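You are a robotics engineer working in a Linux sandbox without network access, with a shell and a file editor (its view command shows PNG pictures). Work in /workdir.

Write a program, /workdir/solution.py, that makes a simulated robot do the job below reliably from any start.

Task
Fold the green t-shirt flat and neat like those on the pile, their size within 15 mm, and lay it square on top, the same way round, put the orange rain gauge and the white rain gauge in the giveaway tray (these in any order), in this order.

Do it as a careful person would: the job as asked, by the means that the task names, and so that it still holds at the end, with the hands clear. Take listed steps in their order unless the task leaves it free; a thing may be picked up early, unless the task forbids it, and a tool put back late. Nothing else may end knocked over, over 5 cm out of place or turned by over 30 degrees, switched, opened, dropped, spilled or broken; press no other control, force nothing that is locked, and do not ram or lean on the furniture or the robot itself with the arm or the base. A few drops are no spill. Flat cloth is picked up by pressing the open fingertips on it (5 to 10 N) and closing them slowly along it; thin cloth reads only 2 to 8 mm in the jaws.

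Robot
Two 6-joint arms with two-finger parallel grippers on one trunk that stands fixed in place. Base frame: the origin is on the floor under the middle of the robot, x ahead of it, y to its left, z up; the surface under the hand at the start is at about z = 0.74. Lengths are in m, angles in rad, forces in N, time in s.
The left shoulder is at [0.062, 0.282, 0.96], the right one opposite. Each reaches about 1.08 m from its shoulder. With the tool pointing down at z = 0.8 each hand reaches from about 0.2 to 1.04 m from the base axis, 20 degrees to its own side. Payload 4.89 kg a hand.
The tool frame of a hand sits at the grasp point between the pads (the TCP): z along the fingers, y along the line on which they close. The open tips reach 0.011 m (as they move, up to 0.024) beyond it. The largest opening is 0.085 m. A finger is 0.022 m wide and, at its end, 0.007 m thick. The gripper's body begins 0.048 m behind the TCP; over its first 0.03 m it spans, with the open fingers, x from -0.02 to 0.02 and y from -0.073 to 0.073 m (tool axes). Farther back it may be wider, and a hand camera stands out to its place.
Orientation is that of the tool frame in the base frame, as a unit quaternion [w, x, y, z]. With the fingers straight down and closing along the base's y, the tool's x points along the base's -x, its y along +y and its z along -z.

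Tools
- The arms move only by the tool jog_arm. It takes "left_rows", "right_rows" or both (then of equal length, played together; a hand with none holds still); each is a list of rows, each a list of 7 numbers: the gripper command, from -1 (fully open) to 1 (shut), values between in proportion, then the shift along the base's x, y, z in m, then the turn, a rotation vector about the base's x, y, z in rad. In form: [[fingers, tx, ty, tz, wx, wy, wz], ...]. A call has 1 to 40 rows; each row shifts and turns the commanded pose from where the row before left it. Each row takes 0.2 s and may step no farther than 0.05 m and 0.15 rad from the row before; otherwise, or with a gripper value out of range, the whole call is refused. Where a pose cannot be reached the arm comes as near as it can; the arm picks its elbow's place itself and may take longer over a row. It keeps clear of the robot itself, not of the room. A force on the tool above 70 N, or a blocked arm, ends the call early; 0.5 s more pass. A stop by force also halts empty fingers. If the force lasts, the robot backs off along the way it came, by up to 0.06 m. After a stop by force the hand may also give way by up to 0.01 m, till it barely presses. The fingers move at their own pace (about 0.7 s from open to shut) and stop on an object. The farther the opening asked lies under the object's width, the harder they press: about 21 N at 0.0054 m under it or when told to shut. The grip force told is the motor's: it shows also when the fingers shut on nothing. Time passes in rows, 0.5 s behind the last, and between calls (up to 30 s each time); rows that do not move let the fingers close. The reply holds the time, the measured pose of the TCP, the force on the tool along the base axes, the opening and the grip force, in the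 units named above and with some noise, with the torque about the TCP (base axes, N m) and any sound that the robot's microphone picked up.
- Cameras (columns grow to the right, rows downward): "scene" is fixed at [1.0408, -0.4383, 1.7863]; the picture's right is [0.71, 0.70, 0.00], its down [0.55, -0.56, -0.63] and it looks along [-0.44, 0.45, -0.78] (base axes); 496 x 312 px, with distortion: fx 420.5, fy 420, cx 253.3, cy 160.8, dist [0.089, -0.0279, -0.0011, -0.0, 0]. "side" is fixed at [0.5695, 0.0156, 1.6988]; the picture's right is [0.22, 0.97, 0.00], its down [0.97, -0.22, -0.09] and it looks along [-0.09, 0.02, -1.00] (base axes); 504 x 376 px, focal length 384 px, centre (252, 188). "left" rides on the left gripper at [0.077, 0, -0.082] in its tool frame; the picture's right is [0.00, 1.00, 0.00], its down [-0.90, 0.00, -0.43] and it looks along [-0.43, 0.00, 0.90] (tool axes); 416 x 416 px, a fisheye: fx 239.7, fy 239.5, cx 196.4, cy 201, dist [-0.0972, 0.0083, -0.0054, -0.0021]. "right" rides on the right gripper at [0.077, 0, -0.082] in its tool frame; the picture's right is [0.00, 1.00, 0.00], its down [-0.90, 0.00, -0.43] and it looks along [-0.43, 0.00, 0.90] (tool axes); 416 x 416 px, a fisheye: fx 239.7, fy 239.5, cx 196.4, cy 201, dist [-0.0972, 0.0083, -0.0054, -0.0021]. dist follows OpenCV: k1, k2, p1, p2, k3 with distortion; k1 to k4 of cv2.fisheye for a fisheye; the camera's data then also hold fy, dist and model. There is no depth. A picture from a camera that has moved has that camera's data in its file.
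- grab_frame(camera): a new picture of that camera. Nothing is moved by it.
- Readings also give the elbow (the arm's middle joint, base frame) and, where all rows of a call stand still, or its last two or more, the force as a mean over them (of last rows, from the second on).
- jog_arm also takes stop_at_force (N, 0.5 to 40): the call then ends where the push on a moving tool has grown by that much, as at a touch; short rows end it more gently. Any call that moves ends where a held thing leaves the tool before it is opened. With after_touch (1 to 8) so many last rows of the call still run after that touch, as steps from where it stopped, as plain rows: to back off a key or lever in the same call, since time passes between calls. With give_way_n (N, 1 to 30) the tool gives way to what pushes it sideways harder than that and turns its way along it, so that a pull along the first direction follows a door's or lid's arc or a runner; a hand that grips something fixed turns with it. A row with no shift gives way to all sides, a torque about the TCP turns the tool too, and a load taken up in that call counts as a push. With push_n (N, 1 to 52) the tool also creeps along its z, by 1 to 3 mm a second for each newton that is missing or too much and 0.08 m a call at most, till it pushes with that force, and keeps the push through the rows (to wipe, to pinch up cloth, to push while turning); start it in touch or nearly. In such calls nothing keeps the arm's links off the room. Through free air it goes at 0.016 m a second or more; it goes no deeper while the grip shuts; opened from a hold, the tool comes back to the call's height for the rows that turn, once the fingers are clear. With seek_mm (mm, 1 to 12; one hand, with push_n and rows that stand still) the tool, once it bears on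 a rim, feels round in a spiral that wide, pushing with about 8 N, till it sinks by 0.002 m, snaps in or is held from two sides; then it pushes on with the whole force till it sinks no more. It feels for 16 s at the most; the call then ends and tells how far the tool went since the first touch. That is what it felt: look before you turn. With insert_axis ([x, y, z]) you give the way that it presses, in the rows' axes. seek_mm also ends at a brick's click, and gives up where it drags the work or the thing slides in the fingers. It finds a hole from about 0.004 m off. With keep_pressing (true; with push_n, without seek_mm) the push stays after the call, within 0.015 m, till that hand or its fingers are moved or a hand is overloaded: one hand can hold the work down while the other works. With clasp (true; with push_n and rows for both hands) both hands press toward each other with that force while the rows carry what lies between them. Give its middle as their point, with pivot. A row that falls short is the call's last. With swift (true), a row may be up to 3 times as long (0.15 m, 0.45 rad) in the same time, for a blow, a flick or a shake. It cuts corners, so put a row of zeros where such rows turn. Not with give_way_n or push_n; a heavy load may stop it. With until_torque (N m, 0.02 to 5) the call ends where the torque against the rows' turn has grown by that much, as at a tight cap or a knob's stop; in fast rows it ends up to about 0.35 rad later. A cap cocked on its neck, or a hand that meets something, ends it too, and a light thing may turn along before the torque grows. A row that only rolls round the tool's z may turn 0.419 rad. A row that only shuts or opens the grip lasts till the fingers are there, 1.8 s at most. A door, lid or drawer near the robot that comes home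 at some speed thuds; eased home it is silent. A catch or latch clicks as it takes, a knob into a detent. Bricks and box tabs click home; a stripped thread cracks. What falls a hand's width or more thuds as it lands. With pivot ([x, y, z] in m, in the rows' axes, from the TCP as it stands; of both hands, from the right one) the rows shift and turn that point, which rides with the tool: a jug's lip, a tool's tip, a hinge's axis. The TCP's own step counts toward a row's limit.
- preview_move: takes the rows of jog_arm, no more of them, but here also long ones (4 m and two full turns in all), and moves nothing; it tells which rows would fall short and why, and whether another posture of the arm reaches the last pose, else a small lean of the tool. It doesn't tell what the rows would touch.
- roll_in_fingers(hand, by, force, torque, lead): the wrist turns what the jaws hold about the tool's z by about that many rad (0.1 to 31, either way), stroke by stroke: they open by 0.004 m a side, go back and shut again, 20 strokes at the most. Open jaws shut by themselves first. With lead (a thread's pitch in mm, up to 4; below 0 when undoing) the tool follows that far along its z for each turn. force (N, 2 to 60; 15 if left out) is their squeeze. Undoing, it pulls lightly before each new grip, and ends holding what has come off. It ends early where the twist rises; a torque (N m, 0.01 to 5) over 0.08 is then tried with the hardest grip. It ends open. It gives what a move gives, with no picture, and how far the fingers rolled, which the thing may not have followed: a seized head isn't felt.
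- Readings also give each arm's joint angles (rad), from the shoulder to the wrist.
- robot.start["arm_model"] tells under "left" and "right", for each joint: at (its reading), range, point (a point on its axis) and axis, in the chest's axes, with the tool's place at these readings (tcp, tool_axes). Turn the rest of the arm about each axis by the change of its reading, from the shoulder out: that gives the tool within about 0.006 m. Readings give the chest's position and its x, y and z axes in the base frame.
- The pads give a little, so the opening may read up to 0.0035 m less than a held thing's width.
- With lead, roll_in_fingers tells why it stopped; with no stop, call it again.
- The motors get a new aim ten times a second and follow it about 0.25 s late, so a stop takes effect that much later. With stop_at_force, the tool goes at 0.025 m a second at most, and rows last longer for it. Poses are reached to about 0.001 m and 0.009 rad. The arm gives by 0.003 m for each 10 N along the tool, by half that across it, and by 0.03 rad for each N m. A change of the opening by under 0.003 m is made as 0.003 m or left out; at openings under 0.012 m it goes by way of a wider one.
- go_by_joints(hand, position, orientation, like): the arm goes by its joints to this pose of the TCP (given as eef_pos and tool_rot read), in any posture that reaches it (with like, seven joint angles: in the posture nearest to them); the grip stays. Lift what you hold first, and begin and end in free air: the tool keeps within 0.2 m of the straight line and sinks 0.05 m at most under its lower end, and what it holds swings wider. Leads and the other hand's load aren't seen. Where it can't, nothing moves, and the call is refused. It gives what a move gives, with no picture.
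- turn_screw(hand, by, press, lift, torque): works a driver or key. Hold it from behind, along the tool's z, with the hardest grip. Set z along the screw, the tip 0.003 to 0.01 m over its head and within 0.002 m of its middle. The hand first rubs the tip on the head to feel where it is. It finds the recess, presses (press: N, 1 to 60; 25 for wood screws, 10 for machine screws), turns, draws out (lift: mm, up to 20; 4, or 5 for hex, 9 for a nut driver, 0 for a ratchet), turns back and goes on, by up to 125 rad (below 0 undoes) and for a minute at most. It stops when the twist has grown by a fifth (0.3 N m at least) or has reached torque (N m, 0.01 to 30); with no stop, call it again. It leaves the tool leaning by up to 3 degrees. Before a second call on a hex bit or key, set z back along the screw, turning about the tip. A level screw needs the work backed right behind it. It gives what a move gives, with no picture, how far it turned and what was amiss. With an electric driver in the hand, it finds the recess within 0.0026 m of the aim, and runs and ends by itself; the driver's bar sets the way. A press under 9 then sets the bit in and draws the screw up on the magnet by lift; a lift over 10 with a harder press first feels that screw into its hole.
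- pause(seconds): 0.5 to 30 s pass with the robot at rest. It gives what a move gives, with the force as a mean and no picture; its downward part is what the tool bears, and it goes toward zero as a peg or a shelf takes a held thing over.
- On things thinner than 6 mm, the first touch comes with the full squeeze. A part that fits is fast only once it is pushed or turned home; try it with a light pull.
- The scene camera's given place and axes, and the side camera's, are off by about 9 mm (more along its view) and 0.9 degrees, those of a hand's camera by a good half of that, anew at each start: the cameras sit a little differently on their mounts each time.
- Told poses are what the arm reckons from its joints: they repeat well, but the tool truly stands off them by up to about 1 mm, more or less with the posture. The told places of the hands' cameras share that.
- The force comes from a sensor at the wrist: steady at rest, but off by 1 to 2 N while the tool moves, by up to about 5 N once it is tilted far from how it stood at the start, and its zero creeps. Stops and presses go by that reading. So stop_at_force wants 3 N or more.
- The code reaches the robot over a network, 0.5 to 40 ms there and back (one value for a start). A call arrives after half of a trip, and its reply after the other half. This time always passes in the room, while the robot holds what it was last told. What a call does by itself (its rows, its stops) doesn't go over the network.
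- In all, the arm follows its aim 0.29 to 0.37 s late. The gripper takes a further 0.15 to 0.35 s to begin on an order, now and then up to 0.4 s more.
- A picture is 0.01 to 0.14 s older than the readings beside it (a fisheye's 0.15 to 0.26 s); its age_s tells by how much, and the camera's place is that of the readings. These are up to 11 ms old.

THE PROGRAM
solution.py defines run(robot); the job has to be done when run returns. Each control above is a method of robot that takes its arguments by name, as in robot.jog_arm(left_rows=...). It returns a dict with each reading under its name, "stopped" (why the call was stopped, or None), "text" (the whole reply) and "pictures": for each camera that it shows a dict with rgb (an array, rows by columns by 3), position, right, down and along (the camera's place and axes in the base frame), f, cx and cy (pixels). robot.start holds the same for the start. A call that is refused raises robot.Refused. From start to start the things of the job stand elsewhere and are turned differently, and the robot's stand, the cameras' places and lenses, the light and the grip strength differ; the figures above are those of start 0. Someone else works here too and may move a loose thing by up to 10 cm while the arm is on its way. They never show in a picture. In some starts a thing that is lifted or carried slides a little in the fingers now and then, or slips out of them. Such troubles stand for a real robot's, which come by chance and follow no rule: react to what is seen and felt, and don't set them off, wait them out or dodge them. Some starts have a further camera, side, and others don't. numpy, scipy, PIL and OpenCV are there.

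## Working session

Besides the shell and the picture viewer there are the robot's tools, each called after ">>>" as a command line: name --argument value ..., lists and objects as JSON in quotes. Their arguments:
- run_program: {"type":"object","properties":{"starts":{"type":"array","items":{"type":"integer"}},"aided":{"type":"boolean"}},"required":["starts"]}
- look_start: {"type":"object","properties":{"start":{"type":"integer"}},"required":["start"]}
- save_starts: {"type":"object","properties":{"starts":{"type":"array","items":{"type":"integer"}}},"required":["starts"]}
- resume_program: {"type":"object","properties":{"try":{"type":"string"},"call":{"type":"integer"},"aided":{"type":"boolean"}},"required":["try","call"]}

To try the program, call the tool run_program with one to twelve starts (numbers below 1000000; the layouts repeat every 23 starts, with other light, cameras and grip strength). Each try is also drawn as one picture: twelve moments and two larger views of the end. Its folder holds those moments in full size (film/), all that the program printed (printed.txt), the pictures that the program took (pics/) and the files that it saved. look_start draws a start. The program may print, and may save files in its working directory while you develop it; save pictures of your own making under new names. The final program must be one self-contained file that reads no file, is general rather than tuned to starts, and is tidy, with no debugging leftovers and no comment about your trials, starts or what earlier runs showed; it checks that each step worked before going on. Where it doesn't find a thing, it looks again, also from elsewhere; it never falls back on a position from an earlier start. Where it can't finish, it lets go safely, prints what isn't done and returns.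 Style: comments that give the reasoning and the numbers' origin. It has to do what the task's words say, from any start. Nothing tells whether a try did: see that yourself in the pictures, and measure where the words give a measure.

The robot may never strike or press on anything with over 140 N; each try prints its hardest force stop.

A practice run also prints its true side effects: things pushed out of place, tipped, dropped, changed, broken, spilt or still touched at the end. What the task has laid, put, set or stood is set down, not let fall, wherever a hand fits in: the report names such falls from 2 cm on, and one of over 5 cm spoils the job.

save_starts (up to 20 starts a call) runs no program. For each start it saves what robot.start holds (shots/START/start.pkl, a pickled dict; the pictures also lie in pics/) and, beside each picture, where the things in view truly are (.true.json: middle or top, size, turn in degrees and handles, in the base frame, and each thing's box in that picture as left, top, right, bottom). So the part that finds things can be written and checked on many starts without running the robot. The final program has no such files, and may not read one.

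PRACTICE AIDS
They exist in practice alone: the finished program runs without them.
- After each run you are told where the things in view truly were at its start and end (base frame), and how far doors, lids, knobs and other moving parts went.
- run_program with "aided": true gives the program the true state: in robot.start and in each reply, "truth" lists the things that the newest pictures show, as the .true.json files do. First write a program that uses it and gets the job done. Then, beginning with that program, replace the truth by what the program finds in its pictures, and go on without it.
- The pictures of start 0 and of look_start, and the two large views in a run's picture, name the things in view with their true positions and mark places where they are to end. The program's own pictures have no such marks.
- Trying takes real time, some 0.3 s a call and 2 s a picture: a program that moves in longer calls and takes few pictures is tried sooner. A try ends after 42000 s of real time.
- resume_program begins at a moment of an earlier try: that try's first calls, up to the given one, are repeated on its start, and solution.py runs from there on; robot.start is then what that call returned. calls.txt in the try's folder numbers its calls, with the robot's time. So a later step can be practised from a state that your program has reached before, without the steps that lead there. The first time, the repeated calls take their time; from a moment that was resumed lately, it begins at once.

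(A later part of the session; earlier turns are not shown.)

```bash
cd /workdir; cat src/e_pile.py src/g_run.py
```

```text
# ---------------------------------------------------------------------------------------------------------
# The pile: the right hand's work

PILE_SIZE, PILE_TOP = 0.244 + 0.215j, TABLE + 0.062
# The drop on the pile's top shirt: its place and way in the pile's own axes, and its height.
PILE_MARK = -0.027 + 0.005j, turned(0.023), PILE_TOP - 0.007


class Pile:
    def __init__(self, arms, table):
        self.arms, self.table, self.mark = arms, table, PILE_MARK
        self.search(table.cams[1])

        def find(cam, near):
            return (find_drop(cam, near, self.mark[2]) or [None])[0]
        if not any(arms.calibrate("right", self.locate(), self.mark[2], find) for _ in range(3)):
            raise Setback("the right camera could not be aligned")
        self.locate()
        self.home = None

    def search(self, cam):
        """The pile is the green rectangle of its size round a drop."""
        grid = self.table.grid(-1.1, 0.1, 0.002)
        for lookout in self.table.lookouts("right", None):
            view = colours(cam, grid.points, self.mark[2])
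            cloth = ndimage.binary_fill_holes(green(view))
            for drop in sorted(drops(grid, view), key=lambda drop: drop[0].imag):
                self.place_by(drop)
                if cloth[inside(grid.points, self.middle, self.way, 0.9 * PILE_SIZE)].mean() > 0.85:
                    return
            cam = self.arms.view("right", lookout, 1.2)
        raise Setback("the pile is not to be seen")

    def place_by(self, drop):
        self.way = drop[1] / self.mark[1]
        self.middle = drop[0] - self.way * self.mark[0]

    def picture(self):
        return self.arms.view("right", self.middle + 0.04, 1.06)

    def locate(self):
        """Find the pile from right above; returns the place of its drop."""
        for _ in range(3):
            cam, guess = self.picture(), self.middle + self.way * self.mark[0]
            drop = find_drop(cam, guess, self.mark[2])
            self.place_by(drop) if drop else self.search(cam)
            if drop and abs(drop[0] - guess) < 0.04:
                return drop[0]
        raise Setback("the pile is not to be seen")

    def hides(self, cam, points):
        """Which points of the table lie behind the pile in a picture."""
        eye, height = cx(cam["position"]), cam["position"][2] - TABLE
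        return np.any([inside(points + (eye - points) * rise / height, self.middle, self.way, PILE_SIZE + 0.04 + 0.04j)
                       for rise in (0, 0.03, 0.06)], 0)

    def slide(self, goal, goal_way):
        """Two open fingers, pressed on top, draw and turn the pile; it keeps its shape."""
        arms = self.arms
        self.locate()
        self.home = self.home or (self.middle, self.way)
        turn = goal_way / self.way
        press = pose(self.middle - 0.03, PILE_TOP + 0.004)
        arms.move({"right": arms.raised("right", -0.1)}, {"right": shifted(press, dz=0.015)}, {"right": press, "speed": 0.04})
        arms.play({"right": pose(goal - 0.03 * turn, press[2], np.angle(turn))}, speed=0.1, push_n=14)
        arms.move({"right": arms.raised("right", 0.1)})
        self.middle, self.way = goal, goal_way
        self.locate()

    def push_home(self):
        """With the shirt on top the pile is pushed from the side, low down, by two open fingers along an arc."""
        if self.home is None:
            return
        arms, (home, home_way) = self.arms, self.home
        # The lowest shirt lies a little askew, so the pile settles turned against the fingers' line by this much.
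        askew, slack = 0.1, {}
        for _ in range(7):
            self.locate()
            error, twist = (home - self.middle) / self.way, np.angle(home_way / self.way)
            if abs(error) < 0.012 and abs(twist) < 0.08:
                break
            face = max((1, -1, 1j, -1j), key=lambda face: (error / face).real)
            length = abs(error) if abs(np.angle(error / face)) < 0.6 else (error / face).real
            # A long push stops short, so that a second one can correct it.
            length -= 0.05 * (length > 0.15)
            turn = np.clip(twist, -length / 0.4, length / 0.4)
            drift = np.clip(np.angle(error / face) - turn / 2, -0.2, 0.2)
            count = int(np.ceil(length / 0.03))
            normals = self.way * face * turned(turn * np.arange(count + 1) / count)
            path = self.middle + np.r_[0, np.cumsum(normals[1:] + normals[:-1]) / 2 * turned(drift) * length / count]
            half = (PILE_SIZE.imag if face.imag else PILE_SIZE.real) / 2 + slack.get(face, 0.005)
            poses = [advanced(pose(point - half * n, TABLE + 0.012, np.angle(n) + askew, 0.4 * n * turned(askew)), -OPEN_TIPS)
                     for point, n in zip(path, normals)]
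            before, after = shifted(poses[0], -0.035 * normals[0]), shifted(poses[-1], -0.03 * normals[-1])
            arms.travel({"right": leaned("right", cx(before), 0.95, before[3], cx(before[4:]))}, {"right": before})
            arms.play({"right": poses[0], "speed": 0.08}, *[{"right": p} for p in poses[1:]], speed=0.15)
            arms.play({"right": after}, {"right": leaned("right", cx(after), 0.95, after[3], cx(after[4:]))})
            self.middle, self.way = path[-1], normals[-1] / face
            self.locate()
            slack[face] = np.clip(slack.get(face, 0.005) + ((self.middle - path[-1]) / normals[-1]).real, -0.015, 0.02)
        if abs(home - self.middle) > 0.03 or abs(np.angle(home_way / self.way)) > 0.3:
            raise Setback("the pile is not back in its place")
        self.home = None
# ---------------------------------------------------------------------------------------------------------

def run(robot):
    arms, undone = Arms(robot), []

    def attempt(step):
        try:
            step()
            return True
        except (Setback, robot.Refused) as setback:
            undone.append(str(setback))
            return False

    try:
        table = Table(arms)
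        pile = Pile(arms, table)
        shirt = Shirt(arms, table, pile)
        heap = shirt.look(pile.middle + 0.35j)
        arms.travel({"right": table.rest("right")})
        giveaways = Giveaways(arms, table, heap.line)
    except (Setback, robot.Refused) as setback:
        print("Nothing is done:", setback)
        return

    def fold():
        flaw = shirt.fold_onto_pile()
        if flaw:
            undone.append("the shirt is on the pile, but " + flaw)

    folded = attempt(giveaways.set_aside) and attempt(fold)
    if arms.holding:
        attempt(shirt.put_down)
    attempt(pile.push_home)
    attempt(lambda: arms.travel({"right": table.rest("right")}))
    attempt(giveaways.restore_tray)
    if folded:
        attempt(giveaways.fill_tray)
    else:
        undone.append("the shirt is not on the pile, so the gauges were not put in the tray")
    attempt(lambda: arms.travel({h: table.rest(h) for h in HANDS}))
    print("Not done: " + "; ".join(undone) if undone else "The shirt is on the pile and both gauges are in the tray.")
```

```bash
cd /workdir; cat src/f_shirt.py
```

```text
# ---------------------------------------------------------------------------------------------------------
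# The shirt

FOLD = -0.235  # the fold across the middle comes out about 5 mm below the pinches, at half the shirt's length
SIDE_FOLD = 0.104  # half the pile's width, less the fold's own roundness


def laying_steps(hold, half, pile, pile_way):
    """The carry to the pile and the Z that is laid on it. Hung from its left fold line, the halved shirt is drawn
    across the pile to the right, which lays down the right sleeve and side; going back lays the body over them,
    and the left sleeve and side trail beneath the hands. Moves are taut, so the hands' path sets both edges."""
    fold, way, length = half
    # A little stretch keeps the held line from sagging.
    span = hold.line + 0.008 * direction(hold.line)
    line, left = span * pile_way / way, 1j * pile_way
    middle = pile + pile_way * (((hold.middle - fold) / way).real - length / 2)

    def over(across, height, tilt=0.0, lean=0.0):
        # While the cloth hangs free its folded end is held lower, or that edge would curl up.
        return hold.at(middle + across * left - tilt * height * pile_way, line * np.cos(tilt) * turned(tilt),
                       PILE_TOP + height, abs(line) * np.sin(tilt), -lean * left)
    lifted = hold.middle - 0.2j * way, span, PILE_TOP + 0.39
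    carry = [hold.at(hold.middle - 0.03j * way, span, TABLE + 0.08), hold.at(*lifted, 0.03),
             *hold.swung(lifted, (middle + 0.2 * left - 0.05 * pile_way, line, lifted[2]), 0.04), over(0.2, 0.32, 0.2)]
    lay = [over(0.08, 0.26, 0.2), over(0, 0.2, 0.1), over(-0.06, 0.17), over(-0.2, 0.17), over(-0.1, 0.15),
           over(0.044, 0.05, lean=0.55), over(0.094, 0.022, lean=0.55)]
    return carry, lay


class Shirt:
    def __init__(self, arms, table, pile):
        self.arms, self.table, self.pile = arms, table, pile
        # The middle of the work: within both arms' reach, between the pile and the things set aside.
        self.spot = complex(min(table.near + 0.25, 0.84), np.clip(0, pile.middle.imag + 0.47, table.left - 0.48))
        self.grid = Grid(complex(table.near - 0.08, self.spot.imag - 0.6), complex(table.near + 0.68, self.spot.imag + 0.48),
                         0.0015)
        self.seen = None

    # Looking

    def shape(self, cam):
        view = colours(cam, self.grid.points, TABLE + 0.004)
        found = blobs(cloth_mask(view) & ~self.pile.hides(cam, self.grid.points), 0.01 / self.grid.step ** 2)
        if not found:
            raise Setback("the shirt is not to be seen")
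        return Shape(self.grid, view, found[0])

    def look(self, point=None):
        """The shirt in the right hand's picture; if it is not well inside that, it is looked at from over it."""
        places = self.table.lookouts("right", self.spot - 0.02 if point is None else point)
        for _ in range(len(places)):
            point = places.pop(0)
            cam = self.arms.view("right", point, 1.13, left=self.table.rest("left"))
            try:
                self.seen = self.shape(cam)
            except Setback:
                continue
            if abs(self.seen.middle - point) < 0.16 or leaned("right", self.seen.middle, 1.13) is None:
                return self.seen
            places.insert(0, self.seen.middle)
        raise Setback("the shirt is not to be seen")

    # Holding

    def pinch(self, poses, opening=0.045):
        """Press the tips on the cloth (the arm's give makes that about 8 N) and close them along it."""
        if poses is None:
            raise Setback("there is no way to reach the cloth there")
        for deeper in (0, 0.002):
            def above(dz):
                return {h: shifted(p, dz=dz - deeper) for h, p in poses.items()}
            self.arms.travel(above(0.08), above(0.018), {**above(0), "time": 0.4}, {h + "_grip": 0 for h in poses},
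                             **{h + "_grip": opening for h in poses})
            if all(self.arms.width(h) > PLY for h in poses):
                self.arms.holding.update(poses)
                return poses
            self.release(poses)
        raise Setback("the fingers found no cloth")

    def tip_pinch(self, hand, tip, inward, surface=TABLE, turn=0.0):
        return plan_pinch({hand: (tip + 0.017 * inward, 1j * inward)}, surface, turn,
                          standing=self.arms.pose(HANDS[hand == "left"]))

    def release(self, hands=HANDS, opening=0.038):
        """Open, and draw the fingers back along themselves, which leaves the pinched fold where it lies."""
        self.arms.holding.difference_update(hands)
        back = {h: advanced(self.arms.pose(h), -0.035) for h in hands}
        up = {h: leaned(h, cx(p), p[2] + 0.05, p[3], cx(p[4:])) for h, p in back.items()}
        self.arms.move({h + "_grip": opening for h in hands}, {**back, "speed": 0.175}, {**up, "speed": 0.4}, swift=True)

    def put_down(self):
        """After a setback the free hands stand aside, and cloth that is still held is trailed down on the table.
        Its lowest point, which is a free corner, then lies to the left."""
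        arms = self.arms
        holders = [h for h in HANDS if h in arms.holding and arms.width(h) > PLY][-1:]
        arms.holding.clear()
        for hand in HANDS:
            if hand not in holders:
                arms.play({hand + "_grip": 0.05}, {hand: shifted(arms.pose(hand), -0.02, 0.06)})
                arms.play({hand: self.table.rest(hand)}, speed=0.5, swift=True)
        for hand in holders:
            end = complex(self.spot.real - 0.04, max(self.spot.imag - 0.15, self.pile.middle.imag + 0.2))
            start = complex(end.real, min(end.imag + 0.3, self.table.left - 0.25))
            arms.play({hand: shifted(arms.pose(hand), -0.03, 0.08)}, {hand: leaned(hand, start, 1.3)}, STILL,
                      {hand: leaned(hand, end, TABLE + 0.04)}, speed=0.3, swift=True)
            self.release([hand])

    def hang(self, hold, middle, line, z, way, tilt=0.0, first=0.1):
        """Lift the cloth to hang there, or as little farther that way as the arms need to reach; returns where."""
        for _ in range(15):
            if in_reach(hold.at(middle - 0.015 * way, line, z, tilt)):
                break
            middle += 0.015 * way
        raised = (hold.middle + 0.2 * (middle - hold.middle), hold.line * turned(0.1 * turn_between(hold.line, line)),
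                  TABLE + first)
        self.arms.move(hold.at(*raised), *hold.swung(raised, (middle, line, z), tilt), {"time": 0.2}, speed=0.3, swift=True)
        return middle

    def drag_down(self, hold, start, goal, line, depth, tilt=0.0, lean=0.0):
        """Lower hanging cloth at 45 degrees or flatter, so that it lies down taut behind the hands. Fingers that
        lean back lay the pinched fold down flat."""
        way = direction(goal - start)
        self.arms.move(hold.at(start, line, TABLE + min(depth, abs(goal - start) - 0.02), tilt),
                       hold.at(goal - 0.07 * way, line, TABLE + 0.052, lean=-lean * way),
                       {**hold.at(goal, line, TABLE + 0.012, lean=-lean * way), "speed": 0.12})

    # Spreading

    def free_tip(self, shirt, attempt):
        """The tip to hang the shirt from. The sleeve to the left of the print is best: the shirt then lands face up."""
        mark = shirt.lettering()
        sleeves = shirt.sleeve_tip([1 if shirt.shows_print else -1]), shirt.sleeve_tip()
        outer = shirt.line[shirt.line.imag > shirt.middle.imag] - shirt.middle
        tips = ([shirt.tip(1j * mark[1])] if mark else []) + [sleeve[1:] for sleeve in sleeves if sleeve[0] < 0.006]
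        tips += [shirt.tip(direction(outer[np.argmax(np.abs(outer))])), shirt.tip(1), shirt.tip(-1j), shirt.tip(-1)]
        tips = [tip for tip in tips if tip[0].real > self.table.near + 0.01]
        return tips[attempt % len(tips)]

    def shake_out(self, tip, inward):
        """Hung from a sleeve's tip, the shirt's lowest point is the opposite corner of the hem. Laid down by
        these two it shows the other sleeve; hung from that sleeve and the hem's corner it falls open."""
        arms, spot = self.arms, self.spot
        if self.tip_pinch("right", tip, inward) is None or abs(tip - cx(BASE["right"])) > 0.97:
            arms.travel({"right": self.table.rest("right")})
            self.pinch(self.tip_pinch("left", tip, inward))
            self.put_down()
            tip, inward = self.look().tip(-1j)
        self.pinch(self.tip_pinch("right", tip, inward))

        def right(y, z):
            return {"right": leaned("right", spot - 0.02 + 1j * y, z)}
        arms.move({"right": arms.raised("right", 0.08)}, {**right(0.1, 1.36), "speed": 0.4}, {"time": 0.6},
                  right(0, 1.25), right(-0.26, 1.165), {**right(-0.4, 0.98), "left": leaned("left", spot + 0.03 + 0.08j, 1.1)},
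                  STILL, speed=0.3, swift=True)
        tip, inward = self.shape(arms.picture("left")).tip(1j)
        if tip.imag < spot.imag - 0.14:
            raise Setback("the shirt hung short, so it was not held by a free tip")
        self.pinch(self.tip_pinch("left", tip, inward))
        hold = Hold({h: pose(cx(arms.pose(h)), TABLE) for h in HANDS})
        start = self.hang(hold, spot - 0.15 - 0.05j, 0.42j, 1.117, -1)
        arms.move(STILL, hold.at(start, 0.42j, 1.057), {**hold.at(start + 0.33, 0.42j, TABLE + 0.027), "speed": 0.25})
        self.release(["right"])
        # The left hand keeps its corner and leans out of the view.
        p = arms.pose("left")
        arms.move({"left": leaned("left", cx(p), p[2], 0, -0.4j)}, swift=True)
        misfit, tip, inward = self.shape(arms.view("right", spot - 0.05 - 0.1j, 1.17)).sleeve_tip()
        if misfit > 0.012 or tip.imag < start.imag:
            raise Setback("no free sleeve shows beside the hem")
        p = arms.pose("left")
        hold = Hold({"left": p, **self.pinch(self.tip_pinch("right", tip, inward, turn=turn_between(cx(p) - tip, 1j)))})
        # The line from the sleeve's tip to the hem's corner slants by 0.28 against the side seam.
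        line, z = direction(0.28 + 1j), TABLE + 0.507
        start = self.hang(hold, spot + 0.33 + 0.06j, 0.28 * line, z, -1, 0.05)
        if arms.touches(hold.at(start, 0.335 * line, z, 0.05)):
            line *= abs(cx(arms.pose("left") - arms.pose("right"))) - 0.03
        else:
            line *= 0.335
        self.drag_down(hold, start, complex(max(start.real - 0.53, self.table.near - 0.01), start.imag), line, 0.497, 0.05)
        self.release()

    def hem_pinch(self, shirt):
        """Poses at both corners of a hem that lies straight, and the way from it to the collar; else None."""
        misfit, origin, way = shirt.match(HEM_PIECE)
        if misfit > 0.0105:
            return None
        corners = [shirt.tip(way * (1j * side - 1), origin + way * mirrored(HEM_CORNER, side))[0]
                   + way * (0.022 - 0.02j * side) for side in (1, -1)]
        corners.sort(key=lambda corner: -(corner * turned(-1)).real)
        for left, right in (corners, corners[::-1]):
            poses = plan_pinch({"left": (left, way), "right": (right, way)}, turn=turn_between(left - right, 1))
            if poses and min(left.real, right.real) > self.table.near + 0.01:
                return poses, way
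        return None

    def lay_by_hem(self, poses, way, face_up):
        """Hung from its hem the shirt sheds every fold. It is then drawn away from its front, which so comes up."""
        hold = Hold(self.pinch(poses))
        front = (way if face_up else -way) / hold.line
        drag, span = -1j * np.sign(front.imag), min(abs(hold.line) + 0.005, 0.32)
        goal = complex(min(self.table.near + 0.24, 0.83), self.spot.imag + 0.03) + 0.235 * drag
        start = self.hang(hold, goal - 0.5 * drag, span, TABLE + 0.5, drag)
        self.drag_down(hold, start, goal, span, 0.455)
        self.release()

    # Folding

    def middle_pinch(self, shirt):
        """Poses for the fold across the middle; None unless the shirt lies face up at its full width there.
        Each pinch is measured from the lettering and, where that shows, from the armpit on its side."""
        mark = shirt.lettering()
        if mark is None:
            return None
        middle, way = mark
        targets = {}
        for hand in HANDS:
            out = SIDE[hand] * 1j * way
            armpit = shirt.notch(middle + HALF_CHEST * out)
            off = 0 if armpit is None else ((armpit - middle) / way).real
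            point = middle + way * (FOLD - LETTERING + off / 2)
            half = shirt.reach(point, out)
            if abs(off) > 0.02 or abs(half - HALF_CHEST + 0.004) > 0.022 or shirt.reach(point, -way) < 0.1:
                return None
            targets[hand] = point + out * (half - 0.02), way
        # On a far table the pinches move inward to stay on the table and within reach.
        for inset in (0, 0.015, 0.03):
            moved = {h: (point - SIDE[h] * 1j * way * inset, way) for h, (point, _) in targets.items()}
            poses = plan_pinch(moved, turn=turn_between(1j * way, 1))
            if poses and min(point.real for point, _ in moved.values()) > self.table.near + 0.012:
                return poses
        return None

    def fold_half(self, poses):
        """Pinched at both ends of a line and lifted, cloth hangs folded along it, and the fold is straight
        because it is taut. Drawn toward the hem's side, the lower half ends underneath; a slide of 0.12 beyond
        the hanging length pulls it flat."""
        hold = Hold(self.pinch(poses, 0.04))
        span, near = abs(hold.line), self.table.near
        # On a far table the fold lies farther left, to leave room for the pile.
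        fold = complex(min(near + 0.24, 0.83), self.spot.imag + 0.12 + 0.5 * max(near - 0.45, 0))
        start = self.hang(hold, fold - 0.35j, span, TABLE + 0.28, 1j, first=0.2)
        self.drag_down(hold, start, fold, span, 0.23, lean=0.5)
        self.release(opening=0.03)

    def halved(self, shirt):
        """Middle of the fold, way to the collar and length of a shirt that is well folded in half, else None."""
        mark = shirt.lettering()
        if mark is None:
            return None
        fold, out, bow = shirt.edge(mark[0], -mark[1], 0.11)
        # The collar's points make the length, or the hem where it shows beyond the sloping shoulders.
        length = max(shirt.reach(fold + 1j * out * across, -out) for across in (-0.1, -0.058, 0.058, 0.1))
        if abs(fold - mark[0]) > 0.06 or bow > 0.01 or abs(np.angle(-out / mark[1])) > 0.07:
            return None
        return (fold, -out, length) if abs(length - PILE_SIZE.real) < 0.013 else None

    def halve(self):
        """Look, do the step that fits what is seen, and look again, till the shirt lies folded in half."""
        since_shake, stuck = [], 0
        for _ in range(14):
            before = self.seen
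            shirt = self.look(before and before.middle + 0.02)
            if self.halved(shirt):
                return
            # A step that has left the shirt as it was is not tried in the same way again.
            same = before is not None and abs(shirt.middle - before.middle) < 0.01 and abs(shirt.area - before.area) < 0.002
            stuck = (stuck + 1) * same
            try:
                middle = since_shake.count("half") < 2 and self.middle_pinch(shirt)
                hem = not middle and since_shake.count("hem") < 2 and self.hem_pinch(shirt)
                if middle:
                    since_shake.append("half")
                    self.fold_half(middle)
                elif hem:
                    since_shake.append("hem")
                    self.lay_by_hem(*hem, shirt.shows_print)
                else:
                    since_shake.clear()
                    self.shake_out(*self.free_tip(shirt, stuck))
            except Setback as setback:
                print("Once more:", setback)
                self.put_down()
        raise Setback("the shirt would not fold in half")

    def side_pinch(self, half):
        """Poses on the left fold line of the halved shirt, near the fold and on the shoulder."""
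        fold, way, length = half
        points = [fold + way * (along + 1j * SIDE_FOLD) for along in (0.014, length - 0.043)]
        poses = plan_pinch({h: (point, 1j * way) for h, point in zip(HANDS, points)}, TABLE + 2 * PLY,
                           np.angle(1 / way), -0.35j)
        if poses is None:
            raise Setback("the halved shirt is out of reach")
        return poses

    def can_lay(self, poses, half, middle, way):
        steps = sum(laying_steps(Hold(poses), half, middle, way), [])
        return in_reach(*steps) and least_gap(steps, 2) > 0.02

    def fetch_pile(self, poses, half):
        """Slide the pile the shortest way to where both hands reach all over it, turning it along an arc by
        which it can be pushed back."""
        home, home_way = self.pile.home or (self.pile.middle, self.pile.way)
        goals = []
        for x in self.table.near + np.arange(0.14, 0.42, 0.02):
            for y in np.arange(home.imag, self.seen.line.imag.min() - 0.145, 0.02):
                chord = complex(x, y) - home
                turn = np.clip(2 * np.angle(chord / (1j * home_way)), -abs(chord) / 0.6, abs(chord) / 0.6)
                for less in (0, 0.2, 0.4):
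                    way = turned(np.clip(np.angle(home_way) + turn - less, -0.45, 0.45))
                    # The left hand has to get to the right of the pile's near end.
                    if x > 0.45 and abs(complex(x, y) - way * (0.11 + 0.2j) - cx(BASE["left"])) < 1.09:
                        goals.append((abs(chord) + 0.7 * abs(chord.real) + 0.4 * less, complex(x, y), way))
        for _, goal, way in sorted(goals, key=lambda goal: goal[0]):
            # The pile stays about a centimetre behind the fingers.
            if all(self.can_lay(poses, half, goal - short, way) for short in (0.02j, 0)):
                self.pile.slide(goal, way)
                return
        raise Setback("there is no place at which both hands reach the pile")

    def lay_on_pile(self):
        for _ in range(4):
            half = self.halved(self.seen)
            if half is None:
                raise Setback("the halved shirt was disturbed")
            poses = self.side_pinch(half)
            if self.can_lay(poses, half, self.pile.middle, self.pile.way):
                break
            self.fetch_pile(poses, half)
            self.look(self.seen.middle + 0.02)
        else:
            raise Setback("the pile does not come within reach")
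        carry, lay = laying_steps(Hold(self.pinch(poses, 0.04)), half, self.pile.middle, self.pile.way)
        self.arms.move(*carry, STILL, speed=0.3, swift=True)
        self.arms.move(*lay[:-1], {**lay[-1], "speed": 0.09}, speed=0.2)
        self.release(opening=0.03)

    def flaw(self):
        """What is amiss with the shirt on the pile, or None; the pile is from now on known by the shirt's drop."""
        pile, z = self.pile, PILE_TOP + 0.02
        self.arms.travel({"left": self.table.rest("left")})
        grid = around(pile.middle, 0.24, 0.001)
        view = colours(pile.picture(), grid.points, z)
        stack = Shape(grid, view, blobs(cloth_mask(view), 1)[0])
        drop = min(drops(grid, view), key=lambda drop: abs(drop[0] - pile.middle), default=None)
        if drop is None:
            return "its print is covered"
        pile.mark = (drop[0] - pile.middle) / pile.way, drop[1] / pile.way, z
        mark = stack.lettering()
        if mark is None:
            return "it is creased"
        if abs(np.angle(mark[1] / pile.way)) > 0.12 or abs(pile.mark[0] + 0.023) > 0.02:
            return "it does not lie square"
        if not inside(stack.line, pile.middle, pile.way, PILE_SIZE + 0.03 + 0.03j).all():
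            return "it sticks out"
        return None

    def take_off_pile(self):
        """Whatever of the shirt is on the pile goes back on the table."""
        pile = self.pile
        try:
            try:
                poses = self.tip_pinch("right", *self.shape(pile.picture()).tip(1j))
            except Setback:
                poses = None
            self.pinch(poses or self.tip_pinch("right", pile.middle + 0.03j * pile.way, pile.way, PILE_TOP + 3 * PLY))
        except Setback as setback:
            print("Once more:", setback)
        self.put_down()
        pile.mark = PILE_MARK

    def fold_onto_pile(self):
        """Returns what is still amiss after the last attempt, or None."""
        for attempts_left in (2, 1, 0):
            self.halve()
            try:
                self.lay_on_pile()
                flaw = self.flaw()
            except Setback as setback:
                flaw = str(setback)
                self.put_down()
            if flaw is None or not attempts_left and self.pile.mark is not PILE_MARK:
                return flaw
            print("Once more:", flaw)
            self.take_off_pile()
            self.pile.push_home()
        raise Setback("the shirt is not folded on the pile")
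```

```bash
cd /workdir; ls . dev tmp old runs | head -250; cat dev/fake.py dev/xutil.py tmp/t6.py tmp/cat.py
```

```text
.:
dev
old
pics
runs
shots
solution.py
src
start0
tmp

dev:
__pycache__
base.py
cloth.py
cloth_planA.py
dbg.py
exp3.py
exp4.py
exp5.py
fake.py
hook.py
layouts.pkl
plan.py
prog.py
res.py
rig.py
see.py
sol017.py
spot.py
xutil.py

old:
base.py
cloth.py
cloth_planA.py
dbg.py
exp3.py
exp4.py
exp5.py
fake.py
hook.py
plan.py
res.py
rig.py
see.py
sol017.py
spot.py
xutil.py

runs:
002_start1
004_start0
005_start0
005_start1
005_start10
005_start11
005_start2
005_start3
005_start4
005_start5
005_start6
005_start7
005_start8
005_start9
006_start12
006_start13
006_start14
006_start15
006_start16
006_start17
006_start18
006_start19
006_start20
006_start21
006_start22
007_start12
007_start3
007_start35
007_start49
007_start55
007_start9
008_start12
008_start3
008_start35
008_start49
008_start55
008_start9
009_start0
010_start1
011_start21
011_start26
011_start3
011_start32
011_start55
011_start9
012_start21
012_start26
012_start32
012_start44
012_start55
012_start9
013_start0
013_start10
013_start12
013_start14
013_start17
013_start19
013_start2
013_start20
013_start22
013_start5
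013_start7
013_start8
014_start21
014_start26
014_start32
014_start44
014_start55
014_start9
015_start0
015_start11
015_start13
015_start21
015_start3
015_start9
016_start0
016_start17
016_start21
016_start26
016_start4
016_start9
017_start0
017_start17
017_start21
017_start4
017_start7
017_start9
018_start9
019_start9
020_start9

tmp:
a.png
a.py
c1.py
cam.py
cat.py
clr.py
g1.py
g2.py
k1.py
l.py
l1.py
m.png
m1.png
m2.png
mont.py
p.py
rows.py
s0.png
s1.png
s1.py
s2.png
s3.png
sheet.py
sub.py
t4.py
t5.py
t6.py
t7.py
z.py
"""A stand-in robot that only follows rows; catches typos and unreachable poses before a real run."""
import sys,os,pickle,importlib.util
sys.path.insert(0,'/workdir/dev')
import numpy as np
from scipy.spatial.transform import Rotation as R
from base import arm_posture
class Fake:
    class Refused(Exception): pass
    def __init__(s,start,pic):
        s.start=pickle.load(open(f'/workdir/shots/{start%23}/start.pkl','rb')); s.s=dict(s.start); s.pic=pic; s.t=0
    def jog_arm(s,**k):
        s.s=dict(s.s)
        for h in('left','right'):
            rows=k.get(h+'_rows')
            if rows is None: continue
            p=np.array(s.s[h+'_eef_pos']); w,x,y,z=s.s[h+'_tool_rot']; r=R.from_quat([x,y,z,w]); m=3 if k.get('swift') else 1
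            for row in rows:
                assert np.linalg.norm(row[1:4])<=0.05*m and np.linalg.norm(row[4:])<=0.15*m,row
                p=p+row[1:4]; r=R.from_rotvec(row[4:])*r
                f=arm_posture(h,p,r)
                if f is None: print('UNREACH',h,p,file=sys.stderr)
            x,y,z,w=r.as_quat(); s.s[h+'_eef_pos']=p.tolist(); s.s[h+'_tool_rot']=[w,x,y,z]; s.s[h+'_grip_width']=max(0.005,(1-rows[-1][0])/2*0.085)
            if f: q=f[0]; s.s[h+'_joint angles']=[q[0],q[1],0,*q[2:]]
            n=len(rows)
        s.s['clock']+=0.2*n+0.5; s.s['stopped']=None
        return s.s
    def grab_frame(s,camera): return s.pic(s,camera)
import os,pickle
from base import *
np.set_printoptions(precision=3,suppress=True,linewidth=220)
Z=0.74
import sys
def logto(): sys.stdout=open('log.txt','w',buffering=1)
def start_no(): return int(os.getcwd().split('start')[-1].split('_')[0])
def thing(T,name):
    t=[t for t in T if t['name']==name and 'centre' in t]
    return max(t,key=lambda t:t['centre'][2]) if t else None
def shirt(a,tag=''):
    t=thing(a.truth,'green t-shirt')
    if t: print('SHIRT',tag,'open',t['lies_open'],'own',t['own_corners'],'neck',t['neck'],'top',t['top_z'],{k:v for k,v in t.items() if k not in('name','centre','corners','own_corners','neck','top_z','lies_open','box')},flush=True)
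    return t
cnt=[0]
def save(tag,rgb):
    cnt[0]+=1; cv2.imwrite('v%02d_%s.png'%(cnt[0],tag),rgb[:,:,::-1])
def survey(a):
    a.move({'right':pose([0.68,-0.45,1.2]),'left':pose([0.68,0.25,1.2])})
    return pickle.load(open('/workdir/dev/layouts.pkl','rb'))[start_no()%23]
EDGE={0:(.4,.6),1:(.3,.5),2:(.55,.45),3:(.4,.5),4:(.4,.5),5:(.6,.55),6:(.25,.55),7:(.3,.5),8:(.2,.5),9:(.35,.55),10:(.2,.8),11:(.4,.6),12:(.45,.45),13:(.4,.6),14:(.25,.45),15:(.4,.6),16:(.25,.65),17:(.25,.45),18:(.25,.65),19:(.65,.45),20:(.6,.8),21:(.35,.55),22:(.55,.45)}
def carry(a,h,src,dst,z,y0,y1,w):
    p,q=leaned(h,at(src,z),y0),leaned(h,at(dst,z),y1)
    if p[4:].any() or q[4:].any():
        l=max(p[4:],q[4:],key=np.linalg.norm); p[4:]=l; q[4:]=l
    a.move({h:shifted(p,dz=0.15),h+'_grip':w},{h:shifted(p,dz=0.03)},{h:p,'speed':0.1})
    a.move({h+'_grip':0,'time':0.2})
    if a.width(h)<0.001: a.move({h+'_grip':w},{h:shifted(p,dz=0.25)}); return False
    a.move({h:shifted(p,dz=0.13)},{h:shifted(q,dz=0.13)},{h:shifted(q,dz=0.02)},{h:shifted(q,dz=0.001),'speed':0.05})
    a.move({h+'_grip':w,'time':0.4},{h:shifted(q,dz=0.15)}); return True
def clear(a,T):
    near,left=EDGE[start_no()%23]
    for i,n in enumerate(('orange rain gauge','white rain gauge')):
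        c=thing(T,n)['centre']
        for k in range(3):
            if carry(a,'left',c,(near+0.30+0.1*i,left-0.05),0.82,0,0,0.07): break
            a.picture('left'); c=(thing(a.truth,n) or thing(T,n))['centre']
    t=thing(T,'giveaway tray'); y=wrap(2*np.radians(t['yaw']+90))/2   # long side along y when y=0
    n=heading(y); g=np.array(t['centre'][:2])-0.062*n
    carry(a,'left',g,(near+0.11,left-0.075+0.062),0.785,y+np.pi/2,0,0.03)
def tipz(w): return 0.024-0.013*(w/0.085)**2.5
def pinch(a,P,w=0.04,push=7,rows=4):
    """P: hand-> pose with z = surface"""
    a.move({**{h:shifted(p,dz=0.09) for h,p in P.items()},**{h+'_grip':w for h in P}},{h:shifted(p,dz=tipz(w)+0.012) for h,p in P.items()})
    a.move({**{h+'_grip':w for h in P},'time':0.8},push_n=push)
    a.move({**{h+'_grip':0 for h in P},'time':0.2*rows,'ramp':True},push_n=push)
import sys,os,time; sys.path[:0]=['/workdir','/workdir/dev']
from fake import *
import solution, base, xutil, see, cv2, hook, cloth, plan
from see import *
def run(S):
    os.makedirs(f'/tmp/f_start{S}',exist_ok=True); os.chdir(f'/tmp/f_start{S}')
    near,left=xutil.EDGE[S%23]; T=pickle.load(open('/workdir/dev/layouts.pkl','rb'))[S%23]; pt=xutil.thing(T,'folded green t-shirt')
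    home=complex(*pt['centre'][:2]),np.exp(1j*np.radians(pt['yaw']+90))
    f=Fake(S,None); a=base.Arms(f); a.verbose=False; J=cloth.Cloth(a,near,left,np.zeros(6),home); J.C=solution.CFG.get(S,solution.B); J.heap=complex(*xutil.thing(T,'green t-shirt')['centre'][:2]); J.spy=lambda:0
    P=see.PATTERN; clip=lambda t,lo,hi:P.real.clip(-t,0)+1j*P.imag.clip(lo,hi); flat=lambda Z,d=0:J.spot-0.239j+d-1j*Z
    xc=J.spot.real-0.01; ff=complex(min(near+0.24,0.82),J.spot.imag+0.13)
    seq=[(J.heap+np.array([0.15j,0.1,-0.1j,-0.1]),None),(J.spot+np.array([0,-0.3j+0.08,-0.3j-0.1]),None),(J.spot-0.085-0.14j+clip(1,-1,0.15)*np.exp(-2.7j),None),(flat(P,-0.01+0.06j),xc+1j*(J.spot.imag+0.018)),(ff-0.24j-1j*clip(0.24,-1,1),ff-0.043j)]
    if J.C.get('shoulders'): seq.insert(3,seq[3])
    J.C=dict(J.C); J.half_look=lambda h:0
    def shape(cam,z=0):
        Z,L=seq.pop(0)
        im=np.full((*J.grid.shape,3),128,'u1'); cv2.fillPoly(im,[J.grid.pixel(vec(Z)).astype('i4')],(100,160,40)); s=Shape(J.grid,im,im[...,0]==100); s.dark=1; s.lettering=lambda:L and (L,-1j); return s
    J.shape=shape; a.picture=lambda c:dict(position=np.zeros(3),right=np.eye(3)[0],down=np.eye(3)[1],along=np.eye(3)[2]); J.find_print=lambda p,z:J.picture(p+0.06,1.06) and (p+J.pile[1]*cloth.PILE_PRINT*(z<0.8),J.pile[1])
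    worst=[9,0]; jog=f.jog_arm
    def j2(**k):
        n=max(len(k.get(h+'_rows',[])) for h in HANDS)
        for i in range(n):
            r=jog(**{**k,**{h+'_rows':k[h+'_rows'][i:i+1] for h in HANDS if h+'_rows' in k}}); a.state=r
            try: g=plan.gap(*[plan.limbs(h,a.pose(h)) for h in HANDS])
            except TypeError: continue
            if g<worst[0]: worst[:]=g,[fr for fr in __import__('traceback').extract_stack() if 'cloth.py' in fr.filename][:2][-1].lineno if g<0.02 else 0
        return r
    rel=J.release
    def r2(*x,**k):
        if sys.exc_info()[1]: import traceback; print(S,'SETBACK',sys.exc_info()[1],[fr.lineno for fr in traceback.extract_tb(sys.exc_info()[2])],file=sys.stderr); raise IndexError
        rel(*x,**k)
    J.release=r2
    f.jog_arm=j2; sys.stdout=open('log.txt','w')
    try: J.fold_shirt(); at_=J.pile; J.return_pile(); msg='ok pile %.2f %.2f -> %.2f %.2f'%(*vec(home[0]),*vec(at_[0]))
    except (cloth.Setback,IndexError) as e: import traceback; msg='SETBACK %s %s'%(e,[fr.lineno for fr in traceback.extract_tb(e.__traceback__)])
    print(S,near,msg,'gap %.3f line %d'%tuple(worst),file=sys.stderr)
for S in ([int(x) for x in sys.argv[1:]] or solution.CFG): run(S)
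import glob,sys
def build(upto='z'):
    return '\n\n'.join(open(f).read() for f in sorted(glob.glob('/workdir/src/*.py')) if f.split('/')[-1][0]<=upto)
if __name__=='__main__': open('/workdir/dev/prog.py','w').write(build(*sys.argv[1:]))
```

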